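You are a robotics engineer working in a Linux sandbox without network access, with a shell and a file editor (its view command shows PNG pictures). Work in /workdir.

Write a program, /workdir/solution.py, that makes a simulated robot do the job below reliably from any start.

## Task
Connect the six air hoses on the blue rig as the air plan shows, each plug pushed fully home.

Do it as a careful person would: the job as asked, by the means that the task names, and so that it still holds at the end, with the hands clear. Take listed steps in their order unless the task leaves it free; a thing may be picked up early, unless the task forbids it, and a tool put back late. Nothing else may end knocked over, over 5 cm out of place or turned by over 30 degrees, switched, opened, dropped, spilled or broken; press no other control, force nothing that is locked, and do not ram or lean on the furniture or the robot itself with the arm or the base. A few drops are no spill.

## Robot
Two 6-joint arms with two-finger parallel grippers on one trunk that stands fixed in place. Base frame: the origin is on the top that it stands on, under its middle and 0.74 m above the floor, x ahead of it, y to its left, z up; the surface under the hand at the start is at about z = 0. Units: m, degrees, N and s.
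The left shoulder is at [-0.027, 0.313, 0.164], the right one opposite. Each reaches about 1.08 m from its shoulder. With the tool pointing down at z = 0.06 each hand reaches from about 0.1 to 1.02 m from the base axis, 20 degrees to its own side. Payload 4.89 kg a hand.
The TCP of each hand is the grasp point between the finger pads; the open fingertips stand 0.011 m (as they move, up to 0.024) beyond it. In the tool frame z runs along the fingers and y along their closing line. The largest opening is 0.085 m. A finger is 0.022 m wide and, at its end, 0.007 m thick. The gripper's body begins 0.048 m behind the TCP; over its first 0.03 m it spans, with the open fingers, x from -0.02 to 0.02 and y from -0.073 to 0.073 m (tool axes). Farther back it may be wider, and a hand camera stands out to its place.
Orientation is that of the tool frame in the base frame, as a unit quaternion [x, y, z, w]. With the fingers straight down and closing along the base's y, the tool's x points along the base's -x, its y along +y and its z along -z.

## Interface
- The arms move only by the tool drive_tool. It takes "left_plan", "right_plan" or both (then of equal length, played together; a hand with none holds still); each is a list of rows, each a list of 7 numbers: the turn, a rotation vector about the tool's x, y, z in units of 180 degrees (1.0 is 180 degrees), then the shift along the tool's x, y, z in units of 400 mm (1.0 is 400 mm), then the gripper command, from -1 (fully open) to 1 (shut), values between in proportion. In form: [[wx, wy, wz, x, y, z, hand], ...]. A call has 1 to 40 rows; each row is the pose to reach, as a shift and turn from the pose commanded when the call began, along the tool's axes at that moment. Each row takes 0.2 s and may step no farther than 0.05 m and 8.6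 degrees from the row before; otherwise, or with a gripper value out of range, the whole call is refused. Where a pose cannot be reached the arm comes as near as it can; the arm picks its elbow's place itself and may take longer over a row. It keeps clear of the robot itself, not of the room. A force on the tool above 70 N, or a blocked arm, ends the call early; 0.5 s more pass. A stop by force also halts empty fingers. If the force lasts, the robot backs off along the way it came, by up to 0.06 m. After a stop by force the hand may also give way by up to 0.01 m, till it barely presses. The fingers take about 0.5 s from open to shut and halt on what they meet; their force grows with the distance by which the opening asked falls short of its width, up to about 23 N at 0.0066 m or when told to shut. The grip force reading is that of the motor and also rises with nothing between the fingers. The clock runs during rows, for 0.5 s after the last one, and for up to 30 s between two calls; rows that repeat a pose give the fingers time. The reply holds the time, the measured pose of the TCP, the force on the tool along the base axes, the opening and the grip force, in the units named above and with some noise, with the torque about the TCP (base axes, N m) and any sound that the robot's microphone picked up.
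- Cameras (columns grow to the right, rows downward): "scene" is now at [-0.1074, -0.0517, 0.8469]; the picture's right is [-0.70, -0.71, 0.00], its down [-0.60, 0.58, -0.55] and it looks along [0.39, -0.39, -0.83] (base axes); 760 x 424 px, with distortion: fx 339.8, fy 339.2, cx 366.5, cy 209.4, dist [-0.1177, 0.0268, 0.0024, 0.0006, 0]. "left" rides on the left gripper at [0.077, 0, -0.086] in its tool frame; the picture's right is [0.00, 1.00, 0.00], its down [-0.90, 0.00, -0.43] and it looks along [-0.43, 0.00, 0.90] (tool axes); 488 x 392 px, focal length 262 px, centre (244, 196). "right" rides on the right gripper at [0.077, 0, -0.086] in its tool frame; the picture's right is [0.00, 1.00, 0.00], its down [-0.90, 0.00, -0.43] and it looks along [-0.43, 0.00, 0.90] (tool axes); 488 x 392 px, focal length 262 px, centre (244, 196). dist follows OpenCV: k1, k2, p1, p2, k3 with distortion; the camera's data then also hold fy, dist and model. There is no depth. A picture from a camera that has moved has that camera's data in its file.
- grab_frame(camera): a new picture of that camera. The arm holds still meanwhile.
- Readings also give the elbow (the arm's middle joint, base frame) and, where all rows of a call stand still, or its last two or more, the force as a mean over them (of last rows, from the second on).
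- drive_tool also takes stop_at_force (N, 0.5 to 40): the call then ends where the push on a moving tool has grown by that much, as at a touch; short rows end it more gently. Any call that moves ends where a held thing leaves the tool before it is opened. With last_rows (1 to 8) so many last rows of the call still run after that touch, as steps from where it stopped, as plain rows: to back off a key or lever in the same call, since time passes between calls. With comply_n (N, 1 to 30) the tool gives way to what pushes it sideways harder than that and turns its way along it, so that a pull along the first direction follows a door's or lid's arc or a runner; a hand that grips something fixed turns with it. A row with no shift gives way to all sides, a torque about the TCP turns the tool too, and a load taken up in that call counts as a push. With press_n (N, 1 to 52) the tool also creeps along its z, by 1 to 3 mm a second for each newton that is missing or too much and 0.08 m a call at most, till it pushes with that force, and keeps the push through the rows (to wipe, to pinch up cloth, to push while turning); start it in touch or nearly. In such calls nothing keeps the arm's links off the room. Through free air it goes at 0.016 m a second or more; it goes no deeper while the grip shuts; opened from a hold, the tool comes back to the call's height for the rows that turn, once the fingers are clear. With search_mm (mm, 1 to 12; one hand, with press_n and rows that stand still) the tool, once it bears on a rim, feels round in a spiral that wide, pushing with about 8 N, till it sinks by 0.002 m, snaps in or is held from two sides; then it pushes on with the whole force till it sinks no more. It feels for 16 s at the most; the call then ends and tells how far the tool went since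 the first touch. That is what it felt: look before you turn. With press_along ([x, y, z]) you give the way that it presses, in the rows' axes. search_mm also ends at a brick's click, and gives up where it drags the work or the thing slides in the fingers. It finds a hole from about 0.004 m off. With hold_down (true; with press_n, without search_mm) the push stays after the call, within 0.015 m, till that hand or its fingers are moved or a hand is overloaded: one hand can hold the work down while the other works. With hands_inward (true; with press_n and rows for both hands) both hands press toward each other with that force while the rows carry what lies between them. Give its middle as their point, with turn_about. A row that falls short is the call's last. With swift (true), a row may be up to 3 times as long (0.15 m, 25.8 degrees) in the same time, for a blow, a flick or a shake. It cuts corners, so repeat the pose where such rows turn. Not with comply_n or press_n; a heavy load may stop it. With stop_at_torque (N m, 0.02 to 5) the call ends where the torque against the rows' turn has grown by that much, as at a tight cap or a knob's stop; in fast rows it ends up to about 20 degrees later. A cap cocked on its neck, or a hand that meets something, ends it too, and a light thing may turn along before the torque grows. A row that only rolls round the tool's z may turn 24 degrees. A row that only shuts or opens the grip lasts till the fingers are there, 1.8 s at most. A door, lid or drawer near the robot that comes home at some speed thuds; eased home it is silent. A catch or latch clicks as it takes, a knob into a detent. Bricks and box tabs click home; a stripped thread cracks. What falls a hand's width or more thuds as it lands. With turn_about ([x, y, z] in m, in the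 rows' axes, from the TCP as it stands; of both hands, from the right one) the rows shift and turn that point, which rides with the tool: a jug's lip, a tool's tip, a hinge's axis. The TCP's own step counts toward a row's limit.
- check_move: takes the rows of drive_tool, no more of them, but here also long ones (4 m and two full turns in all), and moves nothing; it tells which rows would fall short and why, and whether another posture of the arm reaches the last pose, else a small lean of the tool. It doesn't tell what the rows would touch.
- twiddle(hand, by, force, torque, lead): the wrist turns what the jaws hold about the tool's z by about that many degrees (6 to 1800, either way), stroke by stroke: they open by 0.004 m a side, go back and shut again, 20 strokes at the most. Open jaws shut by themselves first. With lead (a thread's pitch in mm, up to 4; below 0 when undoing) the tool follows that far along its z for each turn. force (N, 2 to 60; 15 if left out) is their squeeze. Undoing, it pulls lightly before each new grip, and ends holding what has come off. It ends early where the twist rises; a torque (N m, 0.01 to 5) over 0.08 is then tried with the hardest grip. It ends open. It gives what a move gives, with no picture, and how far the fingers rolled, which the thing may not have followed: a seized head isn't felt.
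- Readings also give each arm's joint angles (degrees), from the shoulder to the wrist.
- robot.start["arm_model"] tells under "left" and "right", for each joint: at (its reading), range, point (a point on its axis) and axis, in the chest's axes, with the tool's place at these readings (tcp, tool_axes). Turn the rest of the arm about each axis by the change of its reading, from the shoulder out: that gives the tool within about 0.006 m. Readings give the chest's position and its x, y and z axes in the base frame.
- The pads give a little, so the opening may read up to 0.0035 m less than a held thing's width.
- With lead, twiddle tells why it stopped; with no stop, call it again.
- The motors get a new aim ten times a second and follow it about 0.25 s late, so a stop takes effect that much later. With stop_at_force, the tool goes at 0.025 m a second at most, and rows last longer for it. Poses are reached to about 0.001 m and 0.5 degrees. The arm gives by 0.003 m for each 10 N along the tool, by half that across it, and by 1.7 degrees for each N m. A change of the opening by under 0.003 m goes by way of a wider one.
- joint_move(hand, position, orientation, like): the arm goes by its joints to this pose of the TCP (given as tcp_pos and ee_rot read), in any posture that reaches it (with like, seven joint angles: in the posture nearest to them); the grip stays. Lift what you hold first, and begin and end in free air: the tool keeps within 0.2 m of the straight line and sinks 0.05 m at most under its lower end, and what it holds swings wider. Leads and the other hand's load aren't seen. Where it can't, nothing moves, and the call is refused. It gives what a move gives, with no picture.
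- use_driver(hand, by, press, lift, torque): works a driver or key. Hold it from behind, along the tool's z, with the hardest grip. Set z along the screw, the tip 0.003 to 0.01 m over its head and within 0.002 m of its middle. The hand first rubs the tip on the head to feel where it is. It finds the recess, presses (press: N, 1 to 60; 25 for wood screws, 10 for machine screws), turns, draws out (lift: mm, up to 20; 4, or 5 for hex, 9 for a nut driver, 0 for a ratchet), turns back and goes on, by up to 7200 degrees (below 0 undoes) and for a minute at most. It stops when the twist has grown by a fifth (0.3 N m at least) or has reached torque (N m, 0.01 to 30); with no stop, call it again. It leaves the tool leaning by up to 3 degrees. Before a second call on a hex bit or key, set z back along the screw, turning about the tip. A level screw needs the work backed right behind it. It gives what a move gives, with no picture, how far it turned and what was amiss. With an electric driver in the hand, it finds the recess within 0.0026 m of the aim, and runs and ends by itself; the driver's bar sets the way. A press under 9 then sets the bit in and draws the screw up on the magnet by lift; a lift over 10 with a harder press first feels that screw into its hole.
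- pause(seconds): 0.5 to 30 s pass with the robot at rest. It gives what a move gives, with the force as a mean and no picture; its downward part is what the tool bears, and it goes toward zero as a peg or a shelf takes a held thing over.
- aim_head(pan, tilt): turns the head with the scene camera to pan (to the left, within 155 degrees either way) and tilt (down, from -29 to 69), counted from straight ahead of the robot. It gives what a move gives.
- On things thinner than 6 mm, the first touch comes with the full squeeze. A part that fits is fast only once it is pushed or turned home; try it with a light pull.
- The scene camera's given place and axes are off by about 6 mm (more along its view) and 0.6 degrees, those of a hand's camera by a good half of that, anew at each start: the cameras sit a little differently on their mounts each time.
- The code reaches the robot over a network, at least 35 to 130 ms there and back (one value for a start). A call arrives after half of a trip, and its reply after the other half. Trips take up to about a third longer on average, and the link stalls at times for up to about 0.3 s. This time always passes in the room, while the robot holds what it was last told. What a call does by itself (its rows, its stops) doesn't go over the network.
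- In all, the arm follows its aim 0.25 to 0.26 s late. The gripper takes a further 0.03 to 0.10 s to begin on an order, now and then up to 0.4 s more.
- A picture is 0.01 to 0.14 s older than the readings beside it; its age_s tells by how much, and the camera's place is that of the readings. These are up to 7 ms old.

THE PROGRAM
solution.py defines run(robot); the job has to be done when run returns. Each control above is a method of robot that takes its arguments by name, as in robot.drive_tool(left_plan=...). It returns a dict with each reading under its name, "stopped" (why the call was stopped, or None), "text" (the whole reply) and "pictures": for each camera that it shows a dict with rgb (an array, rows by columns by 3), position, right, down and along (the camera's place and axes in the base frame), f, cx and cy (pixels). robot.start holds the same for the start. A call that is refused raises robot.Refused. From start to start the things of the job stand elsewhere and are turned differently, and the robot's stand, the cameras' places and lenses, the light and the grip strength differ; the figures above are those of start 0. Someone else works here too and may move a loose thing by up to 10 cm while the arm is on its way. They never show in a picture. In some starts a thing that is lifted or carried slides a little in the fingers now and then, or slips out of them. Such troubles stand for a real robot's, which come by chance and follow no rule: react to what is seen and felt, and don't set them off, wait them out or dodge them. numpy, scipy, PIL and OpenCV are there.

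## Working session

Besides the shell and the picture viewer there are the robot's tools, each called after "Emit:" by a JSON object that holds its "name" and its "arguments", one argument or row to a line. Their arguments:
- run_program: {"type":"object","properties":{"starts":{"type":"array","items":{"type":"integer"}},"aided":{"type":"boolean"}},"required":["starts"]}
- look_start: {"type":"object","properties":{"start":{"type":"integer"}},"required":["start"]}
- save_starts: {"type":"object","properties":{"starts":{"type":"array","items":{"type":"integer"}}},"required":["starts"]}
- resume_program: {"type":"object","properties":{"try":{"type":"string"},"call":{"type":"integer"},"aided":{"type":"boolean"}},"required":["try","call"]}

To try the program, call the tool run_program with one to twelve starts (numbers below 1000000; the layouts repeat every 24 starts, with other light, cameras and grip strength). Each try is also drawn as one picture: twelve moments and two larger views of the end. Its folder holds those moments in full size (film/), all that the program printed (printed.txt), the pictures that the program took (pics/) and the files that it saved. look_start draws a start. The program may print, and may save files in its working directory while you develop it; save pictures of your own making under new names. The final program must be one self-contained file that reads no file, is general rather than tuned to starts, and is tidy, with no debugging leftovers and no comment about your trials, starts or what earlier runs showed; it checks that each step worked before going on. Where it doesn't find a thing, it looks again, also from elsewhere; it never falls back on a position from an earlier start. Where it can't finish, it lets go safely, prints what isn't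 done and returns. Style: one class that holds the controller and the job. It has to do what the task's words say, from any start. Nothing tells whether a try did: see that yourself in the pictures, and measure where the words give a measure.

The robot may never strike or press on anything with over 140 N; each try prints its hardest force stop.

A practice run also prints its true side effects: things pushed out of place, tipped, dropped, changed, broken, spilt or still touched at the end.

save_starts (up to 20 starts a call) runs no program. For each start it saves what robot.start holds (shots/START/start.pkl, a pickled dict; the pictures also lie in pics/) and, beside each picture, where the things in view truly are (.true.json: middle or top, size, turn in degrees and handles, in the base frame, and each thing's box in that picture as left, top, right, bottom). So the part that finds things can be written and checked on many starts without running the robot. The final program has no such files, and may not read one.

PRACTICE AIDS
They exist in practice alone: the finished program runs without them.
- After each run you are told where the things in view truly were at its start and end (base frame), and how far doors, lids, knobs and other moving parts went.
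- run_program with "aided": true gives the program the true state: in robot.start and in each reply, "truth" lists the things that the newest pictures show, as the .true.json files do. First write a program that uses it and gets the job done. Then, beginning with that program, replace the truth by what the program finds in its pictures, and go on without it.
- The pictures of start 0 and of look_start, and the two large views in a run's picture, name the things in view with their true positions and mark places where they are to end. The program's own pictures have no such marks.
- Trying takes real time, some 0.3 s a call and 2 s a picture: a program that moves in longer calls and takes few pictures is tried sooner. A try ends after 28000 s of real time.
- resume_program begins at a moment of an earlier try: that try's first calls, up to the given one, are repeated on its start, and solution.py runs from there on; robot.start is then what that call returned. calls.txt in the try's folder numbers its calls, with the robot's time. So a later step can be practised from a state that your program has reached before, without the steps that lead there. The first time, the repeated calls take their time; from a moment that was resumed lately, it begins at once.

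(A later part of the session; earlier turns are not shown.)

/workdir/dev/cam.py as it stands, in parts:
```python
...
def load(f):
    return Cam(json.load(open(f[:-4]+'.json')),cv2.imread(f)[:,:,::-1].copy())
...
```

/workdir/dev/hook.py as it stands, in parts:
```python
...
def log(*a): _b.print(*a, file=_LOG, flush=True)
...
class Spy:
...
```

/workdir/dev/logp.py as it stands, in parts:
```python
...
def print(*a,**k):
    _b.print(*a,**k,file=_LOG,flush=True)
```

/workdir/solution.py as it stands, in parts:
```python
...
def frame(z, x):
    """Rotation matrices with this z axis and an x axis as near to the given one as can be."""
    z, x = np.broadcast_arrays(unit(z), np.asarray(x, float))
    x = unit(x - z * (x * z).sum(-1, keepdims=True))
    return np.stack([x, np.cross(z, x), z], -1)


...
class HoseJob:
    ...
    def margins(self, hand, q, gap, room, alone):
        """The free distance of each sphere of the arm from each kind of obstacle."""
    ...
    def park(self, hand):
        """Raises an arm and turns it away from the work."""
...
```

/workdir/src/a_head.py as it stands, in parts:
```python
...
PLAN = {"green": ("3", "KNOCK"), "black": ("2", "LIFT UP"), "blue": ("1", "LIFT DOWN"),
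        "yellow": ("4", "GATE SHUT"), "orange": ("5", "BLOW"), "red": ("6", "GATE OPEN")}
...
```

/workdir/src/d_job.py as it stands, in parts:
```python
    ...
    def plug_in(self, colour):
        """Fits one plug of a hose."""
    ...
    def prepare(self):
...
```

```bash
cd /workdir; cat src/c_plugs.py
```

```text
    # ------------------------------------------------------------------ finding plugs

    def tint(self, view, colour):
        """How much each pixel looks like this colour, from 0 to 1."""
        if colour not in view.maps:
            rgb = cv2.GaussianBlur(view.rgb.astype(np.float32), (0, 0), 0.6) / self.white[view.camera]
            hue, saturation, value = cv2.split(cv2.cvtColor(rgb, cv2.COLOR_RGB2HSV))
            if colour == "black":
                level = cv2.blur(cv2.morphologyEx(cv2.medianBlur(value, 5), cv2.MORPH_CLOSE, np.ones((35, 35))), (25, 25))
                level = np.maximum(level, 0.8 * np.median(value[view.clear > 0.5]))
                like = ramp(value / level, 0.8, 0.5) * ramp(saturation - 1.5 / (value + 1), 0.13, 0.06)
            elif colour == "steel":
                like = ramp(saturation, 0.13, 0.07)
            else:
                off = np.radians(hue - TINTS[colour][0])
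                like = ramp(saturation * np.cos(off) / TINTS[colour][1], 0.3, 0.8)
                like *= ramp(saturation * np.abs(np.sin(off)), *((0.06, 0.025) if colour == "blue" else (0.16, 0.08)))
            view.maps[colour] = like.astype(np.float32)
        return view.maps[colour]

    def sleeve_votes(self, colour, views, points):
        """How well a sleeve-sized blob with brass nearby shows at each point, over all the pictures that see it."""
        votes, weights = 0, 0.05
        for view in views:
            pixels = project(view, points)
            seen = sample(view.clear, pixels)
            if seen.max() < 0.5:
                continue
            scale = view.lens[0, 0] / np.median((points[seen > 0.5] - view.pos) @ view.rot[2])
            like = self.tint(view, colour) * view.clear
            core, wide = (cv2.GaussianBlur(like, (0, 0), scale * size) for size in (0.0035, 0.011))
            reach = 2 * int(scale * 0.02) + 1
            brass = cv2.dilate(cv2.GaussianBlur(self.tint(view, "brass"), (0, 0), scale * 0.002), np.ones((reach, reach)))
            weight = seen * min(scale / 600, 1.5) ** 2
            votes = votes + weight * sample((core - 0.7 * wide) * ramp(brass, -0.2, 0.5), pixels)
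            weights = weights + weight
        return votes / weights + np.zeros(len(points))

    def plug_scores(self, colour, views, shoulder, along):
        """How well plugs at these poses fit the pictures, from 0 to 1."""
        spots = np.array([(t, u) for u in (-0.0045, 0, 0.0045, -0.0105, 0.0105) for t in (-0.020, -0.012, -0.004)]
                         + [(0.011, 0), (0.018, 0), (0.025, 0), (-0.029, -0.0015), (-0.029, 0.0015), (-0.039, 0)])
        total, weights = 0, 0.05
        for view in views:
            across = np.cross(along, unit(shoulder - view.pos))
            points = shoulder[..., None, :] + spots[:, :1] * along[..., None, :] + spots[:, 1:] * unit(across)[..., None, :]
            pixels = project(view, points)
            like = sample(self.tint(view, colour), pixels)
            rows = like[..., :15].reshape(like.shape[:-1] + (5, 3)).mean(-1)
            fill = 0.5 * rows[..., :3].mean(-1) + 0.5 * np.minimum(rows[..., 0], rows[..., 2])
            brass = sample(self.tint(view, "brass"), pixels[..., 18:20, :]).mean(-1)
            steel = (sample(self.tint(view, "steel"), pixels[..., 15:18, :]) * (1 - 0.7 * like[..., 15:18])).mean(-1)
            score = (fill * (1 - 0.6 * rows[..., 3:].mean(-1)) * ramp(brass, -0.25, 0.7) * ramp(steel, -0.7, 0.6)
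                     * ramp(like[..., 20], -2, 0.5))
            weight = sample(view.clear, pixels[..., [1, 4, 7, 16, 18], :]).min(-1) * ramp(np.linalg.norm(across, axis=-1), 0, 0.7)
            weight = weight * np.minimum(0.45 / np.linalg.norm(shoulder - view.pos, axis=-1), 1.5) ** 2
            total, weights = total + weight * score, weights + weight
        return total / weights

    @staticmethod
    def draw_plug(sight, eye, shoulder, along, blur):
        """Which share of each line of sight meets the plug's stem, sleeve, cone and first bit of hose."""
        cosine = sight @ along
        sine = np.sqrt(np.maximum(1 - cosine ** 2, 0.02))
        offset = shoulder - eye
        aside = np.abs(sight @ np.cross(offset, along)) / sine
        place = (cosine * (sight @ offset) - offset @ along) / sine ** 2
        shares = []
        for start, end, radius in (STEM, SLEEVE, CONE, STUB):
            cap = np.abs(cosine) * np.sqrt(np.maximum(radius ** 2 - aside ** 2, 0))
            edges = (radius - aside, (place - start) * sine + cap, (end - place) * sine + cap)
            shares.append(np.prod([0.5 + 0.5 * np.tanh(edge / blur) for edge in edges], 0))
        rest = 1.0
        for k in (3, 2, 1, 0) if offset @ along > 0 else (0, 1, 2, 3):
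            shares[k], rest = shares[k] * rest, rest * (1 - shares[k])
        return shares

    def fit_plug(self, colour, views, shoulder, along, prior):
        """Refines a plug's pose against the pictures; prior(shoulder, along) gives further errors to keep small."""
        for softness in (2.0, 0.9):
            patches = []
            for view in views:
                scale = view.lens[0, 0] / max((shoulder - view.pos) @ view.rot[2], 0.05)
                ends = np.clip(project(view, shoulder + np.outer([-0.028, 0.008], along)), -999, 999).round().astype(int)
                area = cv2.line(np.zeros(view.clear.shape, np.uint8), *map(tuple, ends.tolist()), 1, int(0.024 * scale) + 2)
                v, u = np.nonzero(area * (view.clear > 0.9))
                keep = (u + v) % 2 == 0 if len(u) > 1200 else slice(None)
                u, v = u[keep], v[keep]
                if len(u) < 30:
                    continue
                sight, blur = rays(view, np.stack([u, v], -1)), softness / scale
                weight = 1 - self.draw_plug(sight, view.pos, shoulder + 0.001 * along, along, blur)[0] * (colour == "black")
                for name in [name for name in self.seated if self.seated[name] == colour]:
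                    weight *= ramp(sum(self.draw_plug(sight, view.pos, self.port(name, view.camera), -UP, 0.001)), 0.2, 0.02)
                patches.append((view.pos, sight, blur, weight, self.tint(view, colour)[v, u], self.tint(view, "brass")[v, u]))
            base, axes = shoulder, frame(along, np.roll(along, 1) + 0.3)

            def pose(x):
                return base + x[:3] * 0.001, unit(axes @ [x[3] * 0.03, x[4] * 0.03, 1])

            def errors(x):
                out = [prior(*pose(x)), 0.02 * x]
                for eye, sight, blur, weight, like, brass in patches:
                    _, sleeve, cone, stub = self.draw_plug(sight, eye, *pose(x), blur)
                    if colour == "yellow":
                        out += [weight * (sleeve + stub + cone - np.maximum(like, brass))]
                    else:
                        out += [weight * (sleeve + stub - like), 0.7 * weight * (cone - brass)]
                return np.concatenate(out)

            shoulder, along = pose(least_squares(errors, np.zeros(5), max_nfev=12, xtol=1e-2, ftol=1e-3).x)
        return shoulder, along

    @staticmethod
    def lying_prior(lying):
        return lambda shoulder, along: (shoulder[2] + along[2] * np.array([0, -0.024]) - 0.007) / (0.002 if lying else 1.0)

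    def find_plugs(self, colour, views, centre, size, lying, count=6):
        """The plugs of one colour that the pictures show in a box, best first."""
        step = max(0.003, np.sqrt(size[0] * size[1]) / 110)
        axes = [c + np.arange(-s, s + 1e-6, step) for c, s in zip(centre, size)]
        points = np.stack(np.meshgrid(*axes), -1).reshape(-1, 3)
        seated = self.seated_plugs(views[-1].camera)
        points = points[np.minimum(np.minimum(self.off_rig(points), points[:, 2]), off_spheres(points, seated)) > 0.003]
        votes = self.sleeve_votes(colour, views, points)
        if lying:
            ways = heading(np.arange(0, 360, 10))
        else:
            height = np.linspace(-0.998, 0.6, 350)
            ways = heading(137.508 * np.arange(350)) * np.sqrt(1 - height[:, None] ** 2) + UP * height[:, None]
        shifts = np.array([0.006, 0.009, 0.012, 0.015, 0.018])[:, None, None]
        guesses = []
        for _ in range(3 * count):
            if votes.max() < 0.12:
                break
            middle = points[votes.argmax()]
            votes[np.linalg.norm(points - middle, axis=1) < 0.011] = 0
            shoulders, alongs = np.broadcast_arrays(middle + shifts * ways, ways)
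            scores = self.plug_scores(colour, views, shoulders, alongs)
            k = np.unravel_index(scores.argmax(), scores.shape)
            guesses.append((scores[k], shoulders[k], alongs[k]))

        plugs = []
        for score, shoulder, along in sorted(guesses, key=lambda guess: -guess[0])[:count]:
            if score > 0.15:
                shoulder, along = self.fit_plug(colour, views, shoulder, along, self.lying_prior(lying))
                score = float(self.plug_scores(colour, views, shoulder[None], along[None])[0])
                plugs.append(SimpleNamespace(colour=colour, shoulder=shoulder, along=along, score=score,
                                             middle=shoulder - 0.012 * along))
        plugs.sort(key=lambda plug: -plug.score)
        return [plug for k, plug in enumerate(plugs) if plug.score > 0.3 and off_spheres(plug.middle, seated) > 0.002
                and all(np.linalg.norm(plug.middle - other.middle) > 0.011 for other in plugs[:k])]
```

```bash
cd /workdir; cat src/d_job.py; cat dev/hook.py dev/d.py dev/q1.py dev/s1.py
```

```text
    # ------------------------------------------------------------------ choosing a grasp

    def brushing(self, hand, q, gap, hose):
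        """A cost for how deeply the hand would push into a hose."""
        part, centres, radius = arm_spheres(hand, np.nan_to_num(q), gap)
        depth = (radius[part > 2, None] + 0.007 - distances(centres[..., part > 2, :], hose)).max(-2)
        stiffness = 1 + np.abs(np.linspace(-1, 1, len(hose))) ** 4
        return 30 * np.maximum(depth * stiffness, 0).max(-1)

    def pose_costs(self, hand, points, rots, gap, hoses):
        """For rows of poses that the hand passes through: how tight they are; infinite where one isn't possible."""
        q = inverse(hand, points, rots)
        margins = self.margins(hand, q, gap=gap, alone=True).min(-2)
        cost = 0.5 * ramp(margins[..., 2:9].min(-1), 0.025, 0) + 0.5 * ramp(np.abs(np.sin(q[..., 4])).min(-1), 0.55, 0.3)
        cost += sum(self.brushing(hand, q, gap, hose).max(-1) for hose in hoses)
        return np.where((margins.min(-1) >= 0) & (np.abs(np.diff(q, axis=-2)).max((-1, -2)) < 1), cost, np.inf)

    def stand_for(self, hand, port, natural):
        """Where beside a port the second plug can be stood, given the way that it hangs: cost and direction."""
        turns = np.arange(-60, 61, 10)
        ways = heading(natural[:, None] + turns)
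        spots = self.port(port, hand) + STAND * ways
        edge = np.min([box_distance((spots - self.rig) * [1, 1, 0] - UP, block) for block in BLOCKS], 0)
        crowd = distances(spots, np.array([self.port(name, hand) for name in PORTS if name != port])).min(-1)
        cost = (turns / 60) ** 2 + 3 * ramp(edge, -0.010, -0.002) + 0.5 * ramp(crowd, 0.035, 0.02)
        cost += ramp(off_spheres(spots, self.seated_plugs(hand)), 0.03, 0.01)
        return cost.min(-1), ways[np.arange(len(ways)), cost.argmin(-1)]

    def options(self, hand, plug, ports, twin_side):
        """Ways to take this plug with this hand and push it into one of these ports, each with a cost."""
        first, others = len(ports) == 2, [hose for colour, hose in self.hoses.items() if colour != plug.colour]
        around = frame(UP, heading(np.arange(0, 360, 15)))
        frames = frame(plug.along, UP + [1e-3, 0, 0]) @ around
        azimuths = np.radians(np.arange(0, 360, 10))
        upright = plug_frame(azimuths, 0.0)
        found = []
        for lean, face in GRIPS:
            deep = plug.middle[2] > 0.03
            at, axes = grip_pose(lean, face, deep)
            back = -axes[:, 2]
            way_in = at + np.outer([0, 0.035, 0.075], back)
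            take = self.pose_costs(hand, plug.shoulder + way_in @ frames.transpose(0, 2, 1), (frames @ axes)[:, None],
                                   GRASP_GAP, others + [self.hoses[plug.colour]] * 3 * (not first) if not first else others)
            if np.isinf(take).all():
                continue
            for port in ports:
                home = self.port(port, hand)
                way = at + np.array([0.075 * back, 0.03 * back, [0, 0, -0.001], [0, 0, -0.04], [0, 0, -0.08]])
                partner = self.port(next(name for name in PLAN[plug.colour] if name != port), hand)
                own = [] if first else [hose_curve(partner + 0.032 * UP, home + 0.032 * UP)]
                put = self.pose_costs(hand, home + way @ upright.transpose(0, 2, 1), (upright @ axes)[:, None],
                                      GRASP_GAP, others + own)
                stands = np.zeros((len(azimuths), 3))
                cost = take[:, None] + put + 0.002 * abs(lean - 45)
                if first:
                    stand_cost, stands = self.stand_for(hand, port, np.degrees(azimuths) - twin_side * 105)
                    cost += stand_cost + 0.3 * (1 - stands @ unit((partner - home) * [1, 1, 0])) + 0.7 * ports.index(port)
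                else:
                    turn = wrap(azimuths - np.arctan2(frames[:, 1, 0], frames[:, 0, 0])[:, None])
                    cost += 0.15 * turn ** 2 + 0.4 * np.abs(frames[:, 2, 0, None])
                for i, k in zip(*np.unravel_index(np.argsort(cost, None)[:3], cost.shape)):
                    if np.isfinite(cost[i, k]):
                        found.append(SimpleNamespace(cost=cost[i, k], hand=hand, plug=plug, frame=frames[i], at=at, axes=axes,
                                                     port=port, azimuth=azimuths[k], stand=stands[k], first=first))
        return found

    def clutter(self, plug, views):
        """How much of other hoses and plugs shows where the fingers would come down, or lies over this plug."""
        axes = frame(plug.along, UP + [1e-3, 0, 0])
        beside = [plug.shoulder + axes @ (-0.003, y, z) for y in (-0.02, -0.016, -0.012, 0.012, 0.016, 0.02)
                  for z in np.arange(-0.030, 0.001, 0.003)]
        over = plug.shoulder + np.outer(np.r_[-0.022:-0.001:0.002, 0.003:0.03:0.002], plug.along)
        shares = []
        for view in views:
            if sample(view.clear, project(view, plug.middle[None]))[0] > 0.9:
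                foreign = np.max([self.tint(view, c) for c in PLAN if c not in (plug.colour, "black")], 0)
                any_hose = np.max([foreign, self.tint(view, plug.colour), self.tint(view, "black") * view.clear], 0)
                shares.append(sample(any_hose, project(view, beside)).mean() + sample(foreign, project(view, over)).mean())
        return min(shares, default=0.0)

    def rank(self, hands, plugs, ports, views):
        """All ways to fit one of these plugs, the best first."""
        ranked = []
        for plug in plugs:
            twin = next((other for other in plugs if other is not plug), None)
            across = np.cross(plug.along, UP)
            side = 1 if twin is None or (twin.middle - plug.middle) @ across > 0 else -1
            extra = 1 - plug.score + (8 * self.clutter(plug, views) if len(ports) == 2 else 0)
            extra += sum(1.5 for colour, place in self.missed if colour == plug.colour and np.linalg.norm(place - plug.middle) < 0.01)
            for hand in hands:
                for option in self.options(hand, plug, ports, side):
                    option.cost += extra + 0.15 * (hand != self.working)
                    ranked.append(option)
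        return sorted(ranked, key=lambda option: option.cost)

    # ------------------------------------------------------------------ carrying a plug

    @staticmethod
    def tool_at(option, state):
        """The tool's pose that holds the plug's shoulder at x, y, z with this azimuth and pitch."""
        axes = plug_frame(state[..., 3], state[..., 4])
        return state[..., :3] + axes @ option.at, axes @ option.axes

    def carry_margins(self, option, states, room):
        """The margins of the arm, of the held plug and of the hose that hangs from it."""
        hand, colour = option.hand, option.plug.colour
        shoulder, pitch = states[:, :3], states[:, 4]
        arm = self.margins(hand, inverse(hand, *self.tool_at(option, states)), gap=PLUG_WIDTH, room=room, alone=True, but=colour)
        load = shoulder[:, None] + plug_frame(states[:, 3], pitch)[:, None, :, 2] * np.array([-0.01, 0.012, 0.028])[:, None]
        if option.first:
            drop = 0.06 + 0.13 * ramp(np.abs(pitch), 0.3, 1.3)
            load = np.concatenate([load, shoulder[:, None] - UP * drop[:, None, None] * np.linspace(0.3, 1, 4)[:, None]], 1)
            slack = np.ones(len(states))
        else:
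            slack = 0.215 - np.linalg.norm(shoulder - self.hoses[colour][0] + 0.032 * UP, axis=1)
        width = 0.025 if option.first else 0.008
        solid = np.minimum(np.minimum(self.off_rig(load), self.off_card(load)), load[..., 2])
        solid = np.minimum(solid, off_spheres(load, np.vstack([self.seated_plugs(hand), MAST, self.body(HANDS[hand == "left"])[:4]])))
        soft = off_spheres(load, self.hose_points(colour)) if room else solid
        return np.column_stack([arm, solid.min(-1) - width, soft.min(-1) - width, slack, 0.1 * (pitch + 0.3), 0.1 * (1.8 - pitch)])

    def carry_route(self, option, start, goal):
        scale = np.array([3, 3, 3, 0.7, 0.7])
        near = start[3] + wrap(goal[3] - start[3])
        for room in (0.012, 0.002, 0.0):
            for azimuth in [near] + [near - np.copysign(2 * np.pi, near - start[3])] * bool(option.first):
                steps = self.route(start, np.r_[goal[:3], azimuth, goal[4]], scale, lambda s: self.carry_margins(option, s, room), 200)
                if steps is not None:
                    return steps
        return None

    def plan_carry(self, option):
        """Finds the way from above the plug's place to above the port, and says whether there is one."""
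        hand, across = option.hand, option.frame[:, 1]
        level = unit(np.cross(UP, across))
        azimuth, pitch = np.arctan2(level[1], level[0]), np.arctan2(option.plug.along @ level, -option.plug.along[2])
        home = self.port(option.port, hand)
        goal = np.r_[home + UP * (0.09 if option.first else 0.05) + option.stand * (STAND - 0.009), option.azimuth, 0.0]
        for rise, share in ((0.2, 0.8), (0.14, 0.6), (0.08, 1.0)) if option.first else ((0.02, 0.0), (0.04, 0.5), (0.012, 1.0)):
            lift = np.linspace(np.r_[option.plug.shoulder + 0.01 * UP, azimuth, pitch],
                               np.r_[option.plug.shoulder + rise * UP, azimuth, pitch * share], 20)
            q = inverse(hand, *self.tool_at(option, lift))
            if self.clearance(hand, q, gap=PLUG_WIDTH, alone=True).min() > -0.002 and np.abs(np.diff(q, axis=0)).max() < 0.5:
                steps = self.carry_route(option, lift[-1], goal)
                if steps is not None:
                    option.path = np.vstack([lift, steps])
                    return True
        return False

    # ------------------------------------------------------------------ the job

    def use(self, hand):
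        if self.working != hand:
            self.park(HANDS[hand == "left"])
            self.working = hand

    def survey(self, side):
        """Pictures of the table on one side of the rig."""
        spread = np.array([(x, y, 0) for x in (-0.12, 0, 0.12) for y in (-0.12, 0, 0.12)])
        for x, y in ((-0.03, 0.31), (-0.16, 0.22)):
            centre = self.rig + (x, side * y, 0)
            for hand in sorted(self.rig_fit, key=lambda h: np.abs(np.linalg.norm(self.body(h)[0, :2] - centre[:2]) - 0.4)):
                self.use(hand)
                self.gap[hand] = FULL_GAP
                view = self.look_at(hand, centre + spread, (0.40, 0.47), (60, 75, 88), lambda back, _: -3 * back[:, 2], 0.05)
                if view is not None:
                    self.overview.append(view)
                    break

    def close_views(self, hand, targets, preferred, elevations):
        """Two pictures of a place from well apart."""
        self.use(hand)
        self.gap[hand] = GRASP_GAP
        views = []

        def cost(back, _):
            return preferred(back) + sum(3 * ramp(back @ unit(view.pos - targets.mean(0)), 0.65, 0.95) for view in views)

        for _ in range(2):
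            view = self.look_at(hand, targets, (0.2, 0.25, 0.32), elevations, cost, room=0.02)
            views += [view] if view is not None else []
        if not views:
            raise Failed("no place to look from")
        return views

    def sight_lying(self, colour, ports):
        """Finds a hose on the table, picks the hand for it and takes a close look with that hand."""
        for attempt in range(2):
            plugs = self.find_plugs(colour, self.overview, self.rig + (-0.07, 0, 0.007), (0.3, 0.53, 0), True)[:2]
            if plugs:
                break
            self.overview = []
            for side in (1, -1):
                self.survey(side)
        ranked = self.rank(self.rig_fit, plugs, ports, self.overview)
        if not ranked:
            raise Failed("no %s plug can be reached" % colour)
        hand, best = ranked[0].hand, ranked[0].plug
        near = np.array([plug.middle for plug in plugs if np.linalg.norm(plug.middle - best.middle) < 0.1])
        views = self.close_views(hand, near, lambda back: 1.5 * np.abs(back @ best.along) - back[:, 2], (45, 60, 75, 88))
        return hand, views, self.find_plugs(colour, views, near.mean(0) * [1, 1, 0] + 0.010 * UP, (0.06, 0.06, 0.003), True)[:2]

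    def sight_standing(self, colour, ports):
        """Takes a close look at the free end of a hose whose other plug is home."""
        seated = self.port(next(name for name in PLAN[colour] if name in self.seated))
        guess = self.loose[colour]
        ranked = self.rank(self.rig_fit, [guess], ports, [])
        hand = ranked[0].hand if ranked else self.working
        pair = unit((guess.middle - seated) * [1, 1, 0])
        targets = guess.shoulder + np.outer([0, -0.015, -0.03], guess.along)
        views = self.close_views(hand, targets, lambda back: 2 * ramp(np.abs(back @ pair), 0.55, 0.9) + back[:, 2], (20, 32, 45, 60))
        for size in (0.035, 0.09):
            plugs = self.find_plugs(colour, views, guess.middle, (size, size, size), False, 3)[:1]
            if plugs:
                self.note_loose(plugs[0])
                break
        return hand, views, plugs

    def note_loose(self, plug):
        """Records where the free plug of a half connected hose is."""
        seated = self.port(next(name for name in PLAN[plug.colour] if name in self.seated))
        self.loose[plug.colour] = plug
        self.hoses[plug.colour] = hose_curve(seated + 0.032 * UP, plug.shoulder - 0.032 * plug.along, -plug.along)

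    def take(self, option, views):
        """Looks at the plug once more from just before it, and grips it."""
        hand, plug = option.hand, option.plug
        rot = option.frame @ option.axes
        self.go(hand, inverse(hand, plug.shoulder + option.frame @ option.at - 0.075 * rot[:, 2], rot), room=0.02)
        view = self.look(hand)
        shoulder, along = self.fit_plug(plug.colour, views + [view], plug.shoulder, plug.along, self.lying_prior(option.first))
        if self.plug_scores(plug.colour, [view], shoulder[None], along[None])[0] < 0.15:
            raise Failed("the %s plug is no longer there" % plug.colour)
        if np.abs(shoulder[2] + along[2] * np.array([0, -0.024]) - 0.007).max() < 0.0015:
            shoulder, along = np.r_[shoulder[:2], 0.007 + self.rig_fit[hand][2]], unit(along * [1, 1, 0])
        axes = frame(along, option.frame[:, 0])
        p, rot = shoulder + axes @ option.at, axes @ option.axes
        self.line(hand, p - 0.03 * rot[:, 2], rot, hold=0)
        self.line(hand, p, step=0.005, hold=2, stop_at_force=8)
        p, rot = self.pose(hand)
        option.at, option.axes = (p - shoulder) @ axes * [1, 0, 1], frame(rot[:, 2] @ axes * [1, 0, 1], rot[:, 0] @ axes * [1, 0, 1])
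        if not self.state["stopped"]:
            self.line(hand, gap=0.0, hold=1)
        if not self.holds(hand):
            self.missed.append((plug.colour, plug.middle))
            self.let_go(hand)
            raise Failed("the %s plug was missed" % plug.colour)

    def holds(self, hand):
        return abs(self.state[hand + "_finger_gap"] - PLUG_WIDTH + 0.0005) < 0.002

    def let_go(self, hand):
        """Opens the fingers a little and draws them back along themselves."""
        self.line(hand, gap=GRASP_GAP - 0.002, hold=1)
        p, rot = self.aim[hand] = self.pose(hand)
        self.line(hand, p - 0.075 * rot[:, 2], step=0.02, hold=0)

    def push_home(self, option):
        """Feels the held plug into its port and presses it till it snaps in."""
        hand, home = option.hand, self.port(option.port, option.hand)

        def pose(offset):
            return self.tool_at(option, np.r_[home + offset, option.azimuth, 0.0])

        if option.first:
            self.line(hand, *pose(0.035 * UP + option.stand * (STAND - 0.009)), step=0.008, hold=0)
        self.line(hand, *pose(0.034 * UP), step=0.006)
        down = (self.aim[hand][1].T @ -UP).tolist()
        self.line(hand, hold=0, press_n=18, search_mm=6, press_along=down)
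        snapped = "snap" in str(self.state.get("heard"))
        height = (self.pose(hand)[0] - pose(0 * UP)[0])[2]
        if not snapped and height < 0.02:
            self.line(hand, self.aim[hand][0] - (max(height, 0) + 0.008) * UP, step=0.002, stop_at_force=18)
            snapped = "snap" in str(self.state.get("heard"))
        return snapped

    def plug_in(self, colour):
        """Fits one plug of a hose."""
        ports = [name for name in PLAN[colour] if name not in self.seated]
        hand, views, plugs = (self.sight_lying if len(ports) == 2 else self.sight_standing)(colour, ports)
        if not plugs:
            self.overview = []
            raise Failed("the %s plug was not found" % colour)
        option = next((o for o in self.rank([hand], plugs, ports, views)[:6] if self.plan_carry(o)), None)
        if option is None:
            raise Failed("no way to fit the %s plug" % colour)
        self.take(option, views)
        if not self.follow(hand, *self.tool_at(option, option.path), speed=0.6) or not self.holds(hand):
            raise Failed("the %s plug was lost on the way" % colour)
        if not self.push_home(option):
            raise Failed("the %s plug did not go in" % colour)
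        self.seated[option.port] = colour
        self.let_go(hand)
        if option.first:
            along = unit(-UP - 0.15 * option.stand)
            shoulder = self.port(option.port, hand) + STAND * option.stand - 0.03 * along
            self.note_loose(SimpleNamespace(colour=colour, shoulder=shoulder, along=along, score=1.0, middle=shoulder - 0.012 * along))
        else:
            self.hoses[colour] = hose_curve(*[self.port(name) + 0.032 * UP for name in PLAN[colour]])

    def prepare(self):
        self.find_rig()
        self.choose_parking()
        self.park("right")
        for hand, side in zip(HANDS, (1, -1)):
            self.use(hand)
            self.overview += self.calibrate(hand)
            self.survey(side)


# ---- development only
import builtins as _b, time as _time, pickle as _pickle
_LOG = open('log.txt', 'w')
def log(*a): _b.print(*a, file=_LOG, flush=True)
np.set_printoptions(precision=4, suppress=True, linewidth=200)
class Spy:
    def __init__(s, robot):
        s.r, s.start, s.Refused, s.n, s.truth, s.t0 = robot, robot.start, robot.Refused, 0, robot.start.get('truth'), _time.time()
    def __getattr__(s, name):
        f = getattr(s.r, name)
        def call(**k):
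            t = _time.time(); r = f(**k); s.n += 1
            if name == 'grab_frame': s.truth = r.get('truth')
            elif name == 'drive_tool':
                h = 'left' if 'left_plan' in k else 'right'
                odd = [x for x in (r['stopped'], r.get('heard'), *[q for q in r if 'out of reach' in q]) if x]
                F = r.get(h + '_mean force', r[h + '_contact_force'])
                if odd or np.linalg.norm(F) > 2.5 or len(k) > 1 or VERBOSE:
                    log('   #%d %s rows %d t %.0f F %s gap %s %s %s' % (s.n, h, len(k[h + '_plan']), r['time'], F, r[h + '_finger_gap'], {a: b for a, b in k.items() if a[-5:] != '_plan' and a != 'press_along'} or '', odd or ''))
            return r
        return call
VERBOSE = False
_drive = HoseJob.drive
def drive(s, hand, points, rots, **o):
    ok = _drive(s, hand, points, rots, **o)
    short = [k for k in s.state if 'out of reach' in k]
    if short:
        log('SHORT', s.state[short[0]], [l for l in s.state['text'].split('\n') if 'reach' in l], 'joints', s.state[hand + '_joint angles'])
        p, r = s.pose(hand); k = int(np.argmin(np.linalg.norm(points - p, axis=1))); log(' nearest row', k, 'of', len(points), points[k] - p)
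        for i in range(max(k - 1, 0), min(k + 3, len(points))):
            q = inverse(hand, points[i], rots[i]); log('  ', np.degrees(q).round(), {a: round(float(b.min()), 3) for a, b in s.margins(hand, q[None], max(s.gap[hand], 0.014), 0, False).items()})
        rows = np.column_stack([Rotation.from_matrix(r.T @ rots[k:]).as_rotvec() / np.pi, (points[k:] - p) @ r / 0.4, np.full(len(points) - k, 1 - 2 * s.gap[hand] / FULL_GAP)])
        log('  check:', s.robot.check_move(**{hand + '_plan': rows.tolist()})['text'][:600])
    return ok
HoseJob.drive = drive
import pickle,sys,time,os,glob
os.chdir('/workdir/tmp'); exec(''.join(open(f).read() for f in sorted(glob.glob('/workdir/src/*.py')))); os.chdir('/workdir')
np.set_printoptions(precision=4, suppress=True, linewidth=200)
class R: pass
def job(s):
    r=R(); r.start=pickle.load(open(f'shots/{s%24}/start.pkl','rb')); return HoseJob(r)
def data(s):
    f=sorted(glob.glob(f'runs/01[4-7]_start{s}/data.pkl'))[-1]; d=pickle.load(open(f,'rb')); j=job(s)
    j.rig,j.rig_fit,j.mount=d['rig'],d['fit'],d['mount']
    for v in d['views']: v.clear=v.clear.astype(np.float32)/255
    return j,d['views']
STARTS=[0,2,6,7,8,12,13,14,21]
exec(open('dev/d.py').read())
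def show(o): 
    lean=np.degrees(np.arcsin(o.axes[2,2])); return '%s %s az%.0f lean%.0f f%+.0f c%.2f'%(o.hand[0],o.port,np.degrees(o.azimuth),lean,np.sign(o.axes[2,0]),o.cost)+(' st%.0f'%np.degrees(np.arctan2(o.stand[1],o.stand[0])) if o.first else ' from%.0f'%(np.degrees(np.arctan2(o.frame[1,0],o.frame[0,0]))%360))
for s in (list(map(int,sys.argv[1:])) or STARTS):
    j,views=data(s); j.choose_parking()
    for h in HANDS: j.balance(h,[v for v in views if v.camera==h]); j.aim[h]=forward(h,j.parking[h])
    print('start',s,j.rig)
    for c,ports in PLAN.items():
        P=j.find_plugs(c,views,j.rig+[-0.07,0,0.007],(0.3,0.53,0),True)[:2]
        t=time.time(); r=j.rank(HANDS,P,list(ports),views); t1=time.time()-t
        k,o=next(((k,o) for k,o in enumerate(r[:6]) if j.plan_carry(o)),(-1,None)); line='  %-6s cl%s '%(c,[round(float(j.clutter(p,views)),2) for p in P])
        line+=(show(o)+' k%d n%d'%(k,len(o.path)) if o else 'NONE %d'%len(r))+' %.1f %.1fs'%(t1,time.time()-t-t1)
        port,stand=(o.port,o.stand) if o else (ports[0],np.array([-1.,0,0]))
        if o: j.working=o.hand
        j.seated[port]=c; along=unit(-UP-0.15*stand); sh=j.port(port)+STAND*stand-0.03*along
        g=SimpleNamespace(colour=c,shoulder=sh,along=along,score=1.0,middle=sh-0.012*along); j.note_loose(g)
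        t=time.time(); r=j.rank(HANDS,[g],[p for p in ports if p!=port],[]); t1=time.time()-t
        k,o=next(((k,o) for k,o in enumerate(r[:6]) if j.plan_carry(o)),(-1,None))
        line+=' | '+(show(o)+' k%d n%d'%(k,len(o.path)) if o else 'NONE %d'%len(r))+' %.1f %.1fs'%(t1,time.time()-t-t1)
        if o: j.working=o.hand
        print(line)
        for p in ports: j.seated[p]=c
        j.hoses[c]=hose_curve(*[j.port(n)+0.032*UP for n in ports])
def run(robot):
    robot=Spy(robot); j=HoseJob(robot); out=[]
    look=j.look
    def spy_look(c):
        v=look(c); v.truth=robot.truth; out.append(v); return v
    j.look=spy_look
    j.find_rig(); log('rig',j.rig)
    for h in HANDS: j.park(h)
    for h in HANDS:
        t=_time.time(); vs=j.calibrate(h); log('cal',h,len(vs),j.rig_fit.get(h),j.mount[h],'%.0f s'%(_time.time()-t))
        for v in vs: v.kind='cal'
        s=1 if h=='left' else -1
        for tgt in ([-0.03,s*0.31,0],[-0.16,s*0.22,0]):
            v=j.look_at(h,j.rig+tgt+np.array([[a,b,0] for a in (-0.12,0,0.12) for b in (-0.12,0,0.12)]),(0.40,0.47),(60,75,88),lambda back,axes:-3*back[:,2],room=0.06)
            if v is None: log('no view',h,tgt)
            else: v.kind='survey'
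        j.park(h)
    for v in out: v.clear=(v.clear*255).astype(np.uint8)
    _pickle.dump(dict(views=out,rig=j.rig,fit=j.rig_fit,mount=j.mount),open('data.pkl','wb'))
    log('done %.0f s'%(_time.time()-robot.t0))
```

View /workdir/start0/pics/000_scene.png

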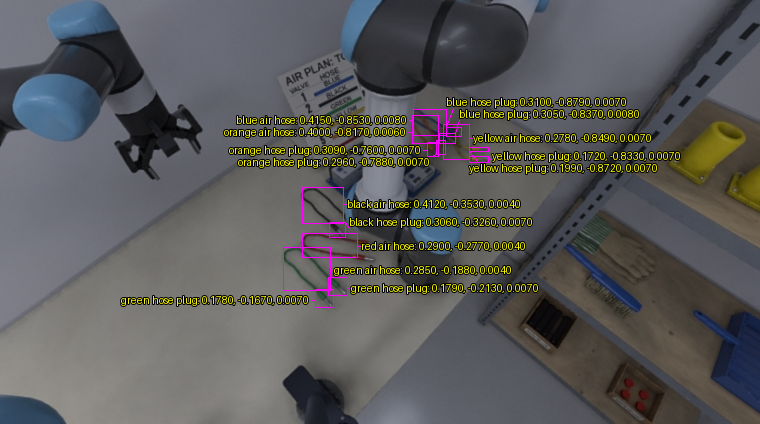

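```bash
cd /workdir; ls runs; ls runs/016_start*/ | head -40; cat runs/016_start2/log.txt 2>/dev/null | head -20; cat dev/mont.py
```

```text
002_start1
004_start16
005_start16
006_start16
007_start12
007_start7
008_start10
009_start10
009_start16
010_start10
010_start16
011_start16
012_start16
013_start16
014_start0
014_start12
014_start21
015_start13
015_start14
015_start2
015_start20
015_start23
015_start4
015_start6
015_start7
015_start8
016_start20
016_start23
016_start4
runs/016_start20/:
calls.txt
film
film.png
log.txt
pics
printed.txt
solution.py

runs/016_start23/:
calls.txt
film
film.png
log.txt
pics
printed.txt
solution.py

runs/016_start4/:
calls.txt
film
film.png
log.txt
pics
printed.txt
solution.py
import sys, cv2, numpy as np, os
def mont(files,out,cols=3,scale=1.0):
    ims=[]
    for f in files:
        im=cv2.imread(f)
        im=cv2.resize(im,None,fx=scale,fy=scale,interpolation=cv2.INTER_CUBIC if scale>1 else cv2.INTER_AREA)
        cv2.putText(im,os.path.basename(f)[:-4],(5,15),0,0.5,(0,255,255),1)
        ims.append(im)
    h=max(i.shape[0] for i in ims); w=max(i.shape[1] for i in ims)
    rows=(len(ims)+cols-1)//cols
    M=np.zeros((rows*h,cols*w,3),np.uint8)
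    for k,i in enumerate(ims):
        M[k//cols*h:k//cols*h+i.shape[0],k%cols*w:k%cols*w+i.shape[1]]=i
    cv2.imwrite(out,M)
if __name__=='__main__':
    mont(sys.argv[3:],'/workdir/tmp/m.png',int(sys.argv[1]),float(sys.argv[2]))
```

```bash
cd /workdir; python3 - <<'E'
s=open('dev/hook.py').read()
s=s.replace("{a: round(float(b.min()), 3) for a, b in s.margins(hand, q[None], max(s.gap[hand], 0.014), 0, False).items()}","s.margins(hand, q)[:11].round(3)")
s+='''
def _wrap(name, fmt):
    f = getattr(HoseJob, name)
    def g(s, *a, **k):
        t = _time.process_time()
        try: r = f(s, *a, **k)
        except Failed as e:
            log(' !', name, 'failed:', e); raise
        log(' ', name, '#%d' % s.robot.n, fmt(s, r, *a), '(%.0f s)' % (_time.process_time() - t)); return r
    setattr(HoseJob, name, g)
def show(o):
    lean = np.degrees(np.arcsin(o.axes[2, 2]))
    return '%s %s az%.0f lean%.0f f%+.0f c%.2f' % (o.hand[0], o.port, np.degrees(o.azimuth), lean, np.sign(o.axes[2, 0]), o.cost) + (' st%.0f' % np.degrees(np.arctan2(o.stand[1], o.stand[0])) if o.first else '') + ' from%.0f' % (np.degrees(np.arctan2(o.frame[1, 0], o.frame[0, 0])) % 360)
def tru(s, c):
    return [(np.array(t.get('middle', t.get('top'))), t.get('turn')) for t in (s.robot.truth or []) if t['name'] == c + ' hose plug']
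def plugs_text(ps): return ' | '.join('%s %s %.2f' % (p.shoulder, p.along.round(2), p.score) for p in ps)
_wrap('find_plugs', lambda s, r, c, *a: '%s: %s' % (c, plugs_text(r)))
_wrap('plan_carry', lambda s, r, o: '%s %s' % (show(o), r))
_wrap('take', lambda s, r, o, v: 'at %s gap %s' % (o.at, s.state[o.hand + '_finger_gap']))
_wrap('push_home', lambda s, r, o: '%s %s' % (r, [l for l in s.state['text'].split('\\n') if 'search' in l or 'touch' in l]))
_wrap('calibrate', lambda s, r, h: '%s %d %s' % (h, len(r), s.rig_fit.get(h)))
_look = HoseJob.look
VIEWS = []
def look(s, c):
    v = _look(s, c); v.truth = s.robot.truth; v.n = s.robot.n; VIEWS.append(v); return v
HoseJob.look = look
def dump(j):
    vs = [SimpleNamespace(**{**vars(v), 'maps': {}, 'clear': (v.clear * 255).astype(np.uint8)}) for v in VIEWS]
    _pickle.dump(dict(views=vs, rig=j.rig, fit=j.rig_fit, mount=j.mount, white=j.white), open('data.pkl', 'wb'))
'''
open('dev/hook.py','w').write(s)
E
cat > dev/r1.py <<'E'
def run(robot):
    robot=Spy(robot); j=HoseJob(robot)
    try:
        j.prepare()
        for c in PLAN:
            for k in range(2):
                log(c,k,'t',j.state['time'],'real %.0f'%(_time.time()-robot.t0))
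                j.plug_in(c)
        j.park(j.working)
    except Failed as e: log('FAILED',e)
    finally: dump(j)
    log('done %.0f s'%(_time.time()-robot.t0))
E
cat src/*.py dev/hook.py dev/r1.py > solution.py; python3 -c "
import json;print(json.load(open('shots/2/pics/000_left.true.json')) if 0 else '')"; ls shots/2/pics; head -c 900 shots/2/pics/*scene.true.json
```

```text
000_left.json
000_left.png
000_left.true.json
000_right.json
000_right.png
000_right.true.json
000_scene.json
000_scene.png
000_scene.true.json
{"time_s": 0.0, "things": [{"name": "blue air hose", "centre": [0.263, -0.802, 0.004], "corners": [[0.182, -0.797, 0.007], [0.317, -0.84, 0.003], [0.33, -0.808, 0.003], [0.198, -0.754, 0.007]], "top_z": 0.007, "box": [397, 137, 432, 168]}, {"name": "blue hose plug", "centre": [0.171, -0.744, 0.007], "size": [0.014, 0.014, 0.062], "yaw": -110.0, "tilt": 90, "foot_top_z": [0.0, 0.014], "box": [420, 167, 433, 181]}, {"name": "blue hose plug", "centre": [0.155, -0.787, 0.007], "size": [0.014, 0.014, 0.062], "yaw": -110.0, "tilt": 90, "foot_top_z": [0.0, 0.014], "box": [431, 161, 444, 175]}, {"name": "black air hose", "centre": [0.293, -0.334, 0.009], "corners": [[0.212, -0.331, 0.007], [0.223, -0.375, 0.007], [0.352, -0.343, 0.009], [0.344, -0.297, 0.015]], "top_z": 0.016, "box": [287, 225, 339, 257]}, {"name": "black hose plug", "centre": [0.184, -0.338, 0.007], "size": [0.014, 0.014, 0.062
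```

Emit:
{"name": "run_program", "arguments": {
  "starts": [2,21],
  "aided": true
}}

```text
start 2: the program ran to its end; ended at 126 s after 48 calls; force stops 0; side effects: none; picture: runs/017_start2/film.png
truly, at the start (base frame, m): blue air hose middle [0.263, -0.802, 0.004]; blue hose plug middle [0.171, -0.744, 0.007], turned -110.0 degrees; blue hose plug middle [0.155, -0.787, 0.007], turned -110.0 degrees; black air hose middle [0.293, -0.334, 0.009]; black hose plug middle [0.184, -0.338, 0.007], turned -76.0 degrees; black hose plug middle [0.195, -0.382, 0.007], turned -76.0 degrees; green air hose middle [0.364, -0.155, 0.004]; green hose plug middle [0.255, -0.14, 0.007], turned -86.0 degrees; green hose plug middle [0.259, -0.186, 0.007], turned -86.0 degrees; yellow air hose middle [0.325, -0.943, 0.004]; yellow hose plug middle [0.228, -0.893, 0.007], turned -105.0 degrees; yellow hose plug middle [0.216, -0.937, 0.007], turned -105.0 degrees; orange air hose middle [0.433, -0.761, 0.004]; orange hose plug middle [0.334, -0.753, 0.007], turned -84.0 degrees; orange hose plug middle [0.337, -0.796, 0.008], turned -85.0 degrees; red air hose middle [0.412, -0.328, 0.004]
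truly, at the end (base frame, m): blue air hose middle [0.263, -0.802, 0.004]; blue hose plug middle [0.171, -0.744, 0.007], turned -110.0 degrees; blue hose plug middle [0.155, -0.787, 0.007], turned -110.0 degrees; black air hose middle [0.293, -0.334, 0.009]; black hose plug middle [0.184, -0.338, 0.007], turned -76.0 degrees; black hose plug middle [0.195, -0.382, 0.007], turned -76.0 degrees; green air hose middle [0.383, -0.517, 0.158]; green hose plug middle [0.382, -0.52, 0.039], turned -22.0 degrees; green hose plug middle [0.423, -0.538, 0.071], turned -23.0 degrees; yellow air hose middle [0.325, -0.943, 0.004]; orange air hose middle [0.433, -0.761, 0.004]; orange hose plug middle [0.334, -0.753, 0.007], turned -84.0 degrees; orange hose plug middle [0.337, -0.796, 0.008], turned -85.0 degrees; red air hose middle [0.412, -0.328, 0.004]; red hose plug middle [0.324, -0.262, 0.007], turned -115.0 degrees; red hose plug middle [0.305, -0.304, 0.007], turned -115.0 degrees

start 21: the program ran to its end; ended at 128 s after 49 calls; force stops 0; side effects: none; picture: runs/017_start21/film.png
truly, at the start (base frame, m): blue air hose middle [0.235, -0.605, 0.005]; blue hose plug middle [0.128, -0.57, 0.007], turned -82.0 degrees; blue hose plug middle [0.135, -0.616, 0.007], turned -82.0 degrees; black air hose middle [0.444, -0.159, 0.006]; black hose plug middle [0.356, -0.131, 0.007], turned -112.0 degrees; black hose plug middle [0.339, -0.173, 0.007], turned -112.0 degrees; green air hose middle [0.453, 0.127, 0.004]; green hose plug middle [0.354, 0.08, 0.007], turned -53.0 degrees; green hose plug middle [0.382, 0.043, 0.007], turned -53.0 degrees; yellow air hose middle [0.281, -0.67, 0.004]; yellow hose plug middle [0.173, -0.686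, 0.007], turned -69.0 degrees; yellow hose plug middle [0.189, -0.729, 0.007], turned -69.0 degrees; orange air hose middle [0.384, -0.537, 0.004]; orange hose plug middle [0.274, -0.542, 0.007], turned -73.0 degrees; orange hose plug middle [0.287, -0.584, 0.007], turned -75.0 degrees; red air hose middle [0.25, -0.064, 0.004]
truly, at the end (base frame, m): blue air hose middle [0.235, -0.605, 0.005]; blue hose plug middle [0.135, -0.616, 0.007], turned -82.0 degrees; black air hose middle [0.444, -0.159, 0.006]; black hose plug middle [0.356, -0.131, 0.007], turned -112.0 degrees; black hose plug middle [0.339, -0.173, 0.007], turned -112.0 degrees; green air hose middle [0.378, -0.328, 0.157]; green hose plug middle [0.423, -0.338, 0.071], turned 161.0 degrees; green hose plug middle [0.38, -0.328, 0.038], turned 162.0 degrees; yellow air hose middle [0.281, -0.67, 0.004]; yellow hose plug middle [0.173, -0.686, 0.007], turned -69.0 degrees; yellow hose plug middle [0.189, -0.729, 0.007], turned -69.0 degrees; red air hose middle [0.25, -0.064, 0.004]; red hose plug middle [0.145, -0.095, 0.007], turned -61.0 degrees; red hose plug middle [0.167, -0.136, 0.007], turned -61.0 degrees; air plan middle [0.599, -0.282, 0.133], turned -91.0 degrees
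```

```bash
cd /workdir; cat runs/017_start2/log.txt; cat runs/017_start21/log.txt; ls runs/017_start2/pics
```

```text
  calibrate #10 left 4 [ 0.354  -0.5592 -0.0001  0.0004 -0.      0.0004] (1 s)
  calibrate #24 right 4 [ 0.3541 -0.5606  0.0006 -0.      0.0013 -0.0019] (2 s)
green 0 t 76.2 real 35
  find_plugs #28 green: [ 0.2538 -0.1395  0.0069] [-1.   -0.07  0.  ] 0.97 | [ 0.2572 -0.1854  0.007 ] [-1.   -0.07 -0.03] 0.87 (1 s)
  find_plugs #32 green: [ 0.2577 -0.1866  0.0072] [-1.   -0.07  0.  ] 0.99 | [ 0.2543 -0.1408  0.0073] [-1.   -0.08  0.  ] 0.99 (1 s)
  plan_carry #32 r 3 az250 lean48 f+1 c0.02 st145 from0 True (0 s)
   #36 right rows 9 t 96 F [0.25, -0.01, -0.33] gap 0.0261 {'stop_at_force': 8} 
  take #37 at [ 0.018   0.     -0.0288] gap 0.0138 (0 s)
   #42 right rows 1 t 118 F [-0.44, 0.53, 5.49] gap 0.0138 {'press_n': 18, 'search_mm': 6} ['stopped in row 1 (right hand): it sank and bears again, or is held from two sides; the commanded pose is now the measured one', 'snap']
  push_home #42 True ['the right tool went since the first touch: [0.0003, 0.0002, -0.0202]'] (0 s)
green 1 t 120.2 real 66
  find_plugs #48 green:  (1 s)
  find_plugs #48 green:  (1 s)
FAILED the green plug was not found
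done 72 s
  calibrate #9 left 4 [ 0.3548 -0.3602 -0.0004 -0.0005 -0.0005  0.0028] (1 s)
  calibrate #22 right 4 [ 0.3538 -0.3597  0.0006 -0.0002  0.0002  0.0018] (1 s)
green 0 t 62.1 real 31
  find_plugs #26 green: [0.3821 0.0424 0.0066] [-0.8  -0.6   0.01] 0.68 | [0.354  0.0788 0.0064] [-0.8  -0.6  -0.01] 0.66 (1 s)
  find_plugs #30 green: [0.381  0.0429 0.0077] [-0.8  -0.61 -0.  ] 0.99 | [0.3532 0.0792 0.0077] [-0.79 -0.61  0.  ] 0.99 (1 s)
  plan_carry #30 r 3 az70 lean48 f+1 c0.05 st175 from23 True (0 s)
   #34 right rows 9 t 83 F [-0.1, -0.23, -0.05] gap 0.0259 {'stop_at_force': 8} 
  take #35 at [ 0.0181  0.     -0.029 ] gap 0.0143 (0 s)
   #40 right rows 1 t 108 F [0.2, 0.45, 4.76] gap 0.0143 {'press_n': 18, 'search_mm': 6} ['stopped in row 1 (right hand): it sank and bears again, or is held from two sides; the commanded pose is now the measured one', 'snap']
  push_home #40 True ['the right tool went since the first touch: [0.0005, 0.0011, -0.0195]'] (0 s)
green 1 t 110.1 real 62
  find_plugs #47 green: [ 0.4229 -0.2954  0.0984] [-0.03  0.98 -0.22] 0.76 (1 s)
  plan_carry #47 r KNOCK az70 lean20 f-1 c1.19 from22 True (0 s)
 ! take failed: the green plug is no longer there
FAILED the green plug is no longer there
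done 74 s
000_left.json
000_left.png
000_right.json
000_right.png
000_scene.json
000_scene.png
004_left.json
004_left.png
008_left.json
008_left.png
010_left.json
010_left.png
013_left.json
013_left.png
015_left.json
015_left.png
018_left.json
018_left.png
022_right.json
022_right.png
025_right.json
025_right.png
030_right.json
030_right.png
032_right.json
032_right.png
035_right.json
035_right.png
037_right.json
037_right.png
040_right.json
040_right.png
042_right.json
042_right.png
045_right.json
045_right.png
059_right.json
059_right.png
062_right.json
062_right.png
```

```bash
cd /workdir; ls runs/017_start21/pics | tail -8; python3 dev/mont.py 3 1.2 $(ls runs/017_start2/pics/*.png | tail -3) $(ls runs/017_start21/pics/*.png | tail -3)
```

```text
041_right.json
041_right.png
056_right.json
056_right.png
060_right.json
060_right.png
062_right.json
062_right.png
```

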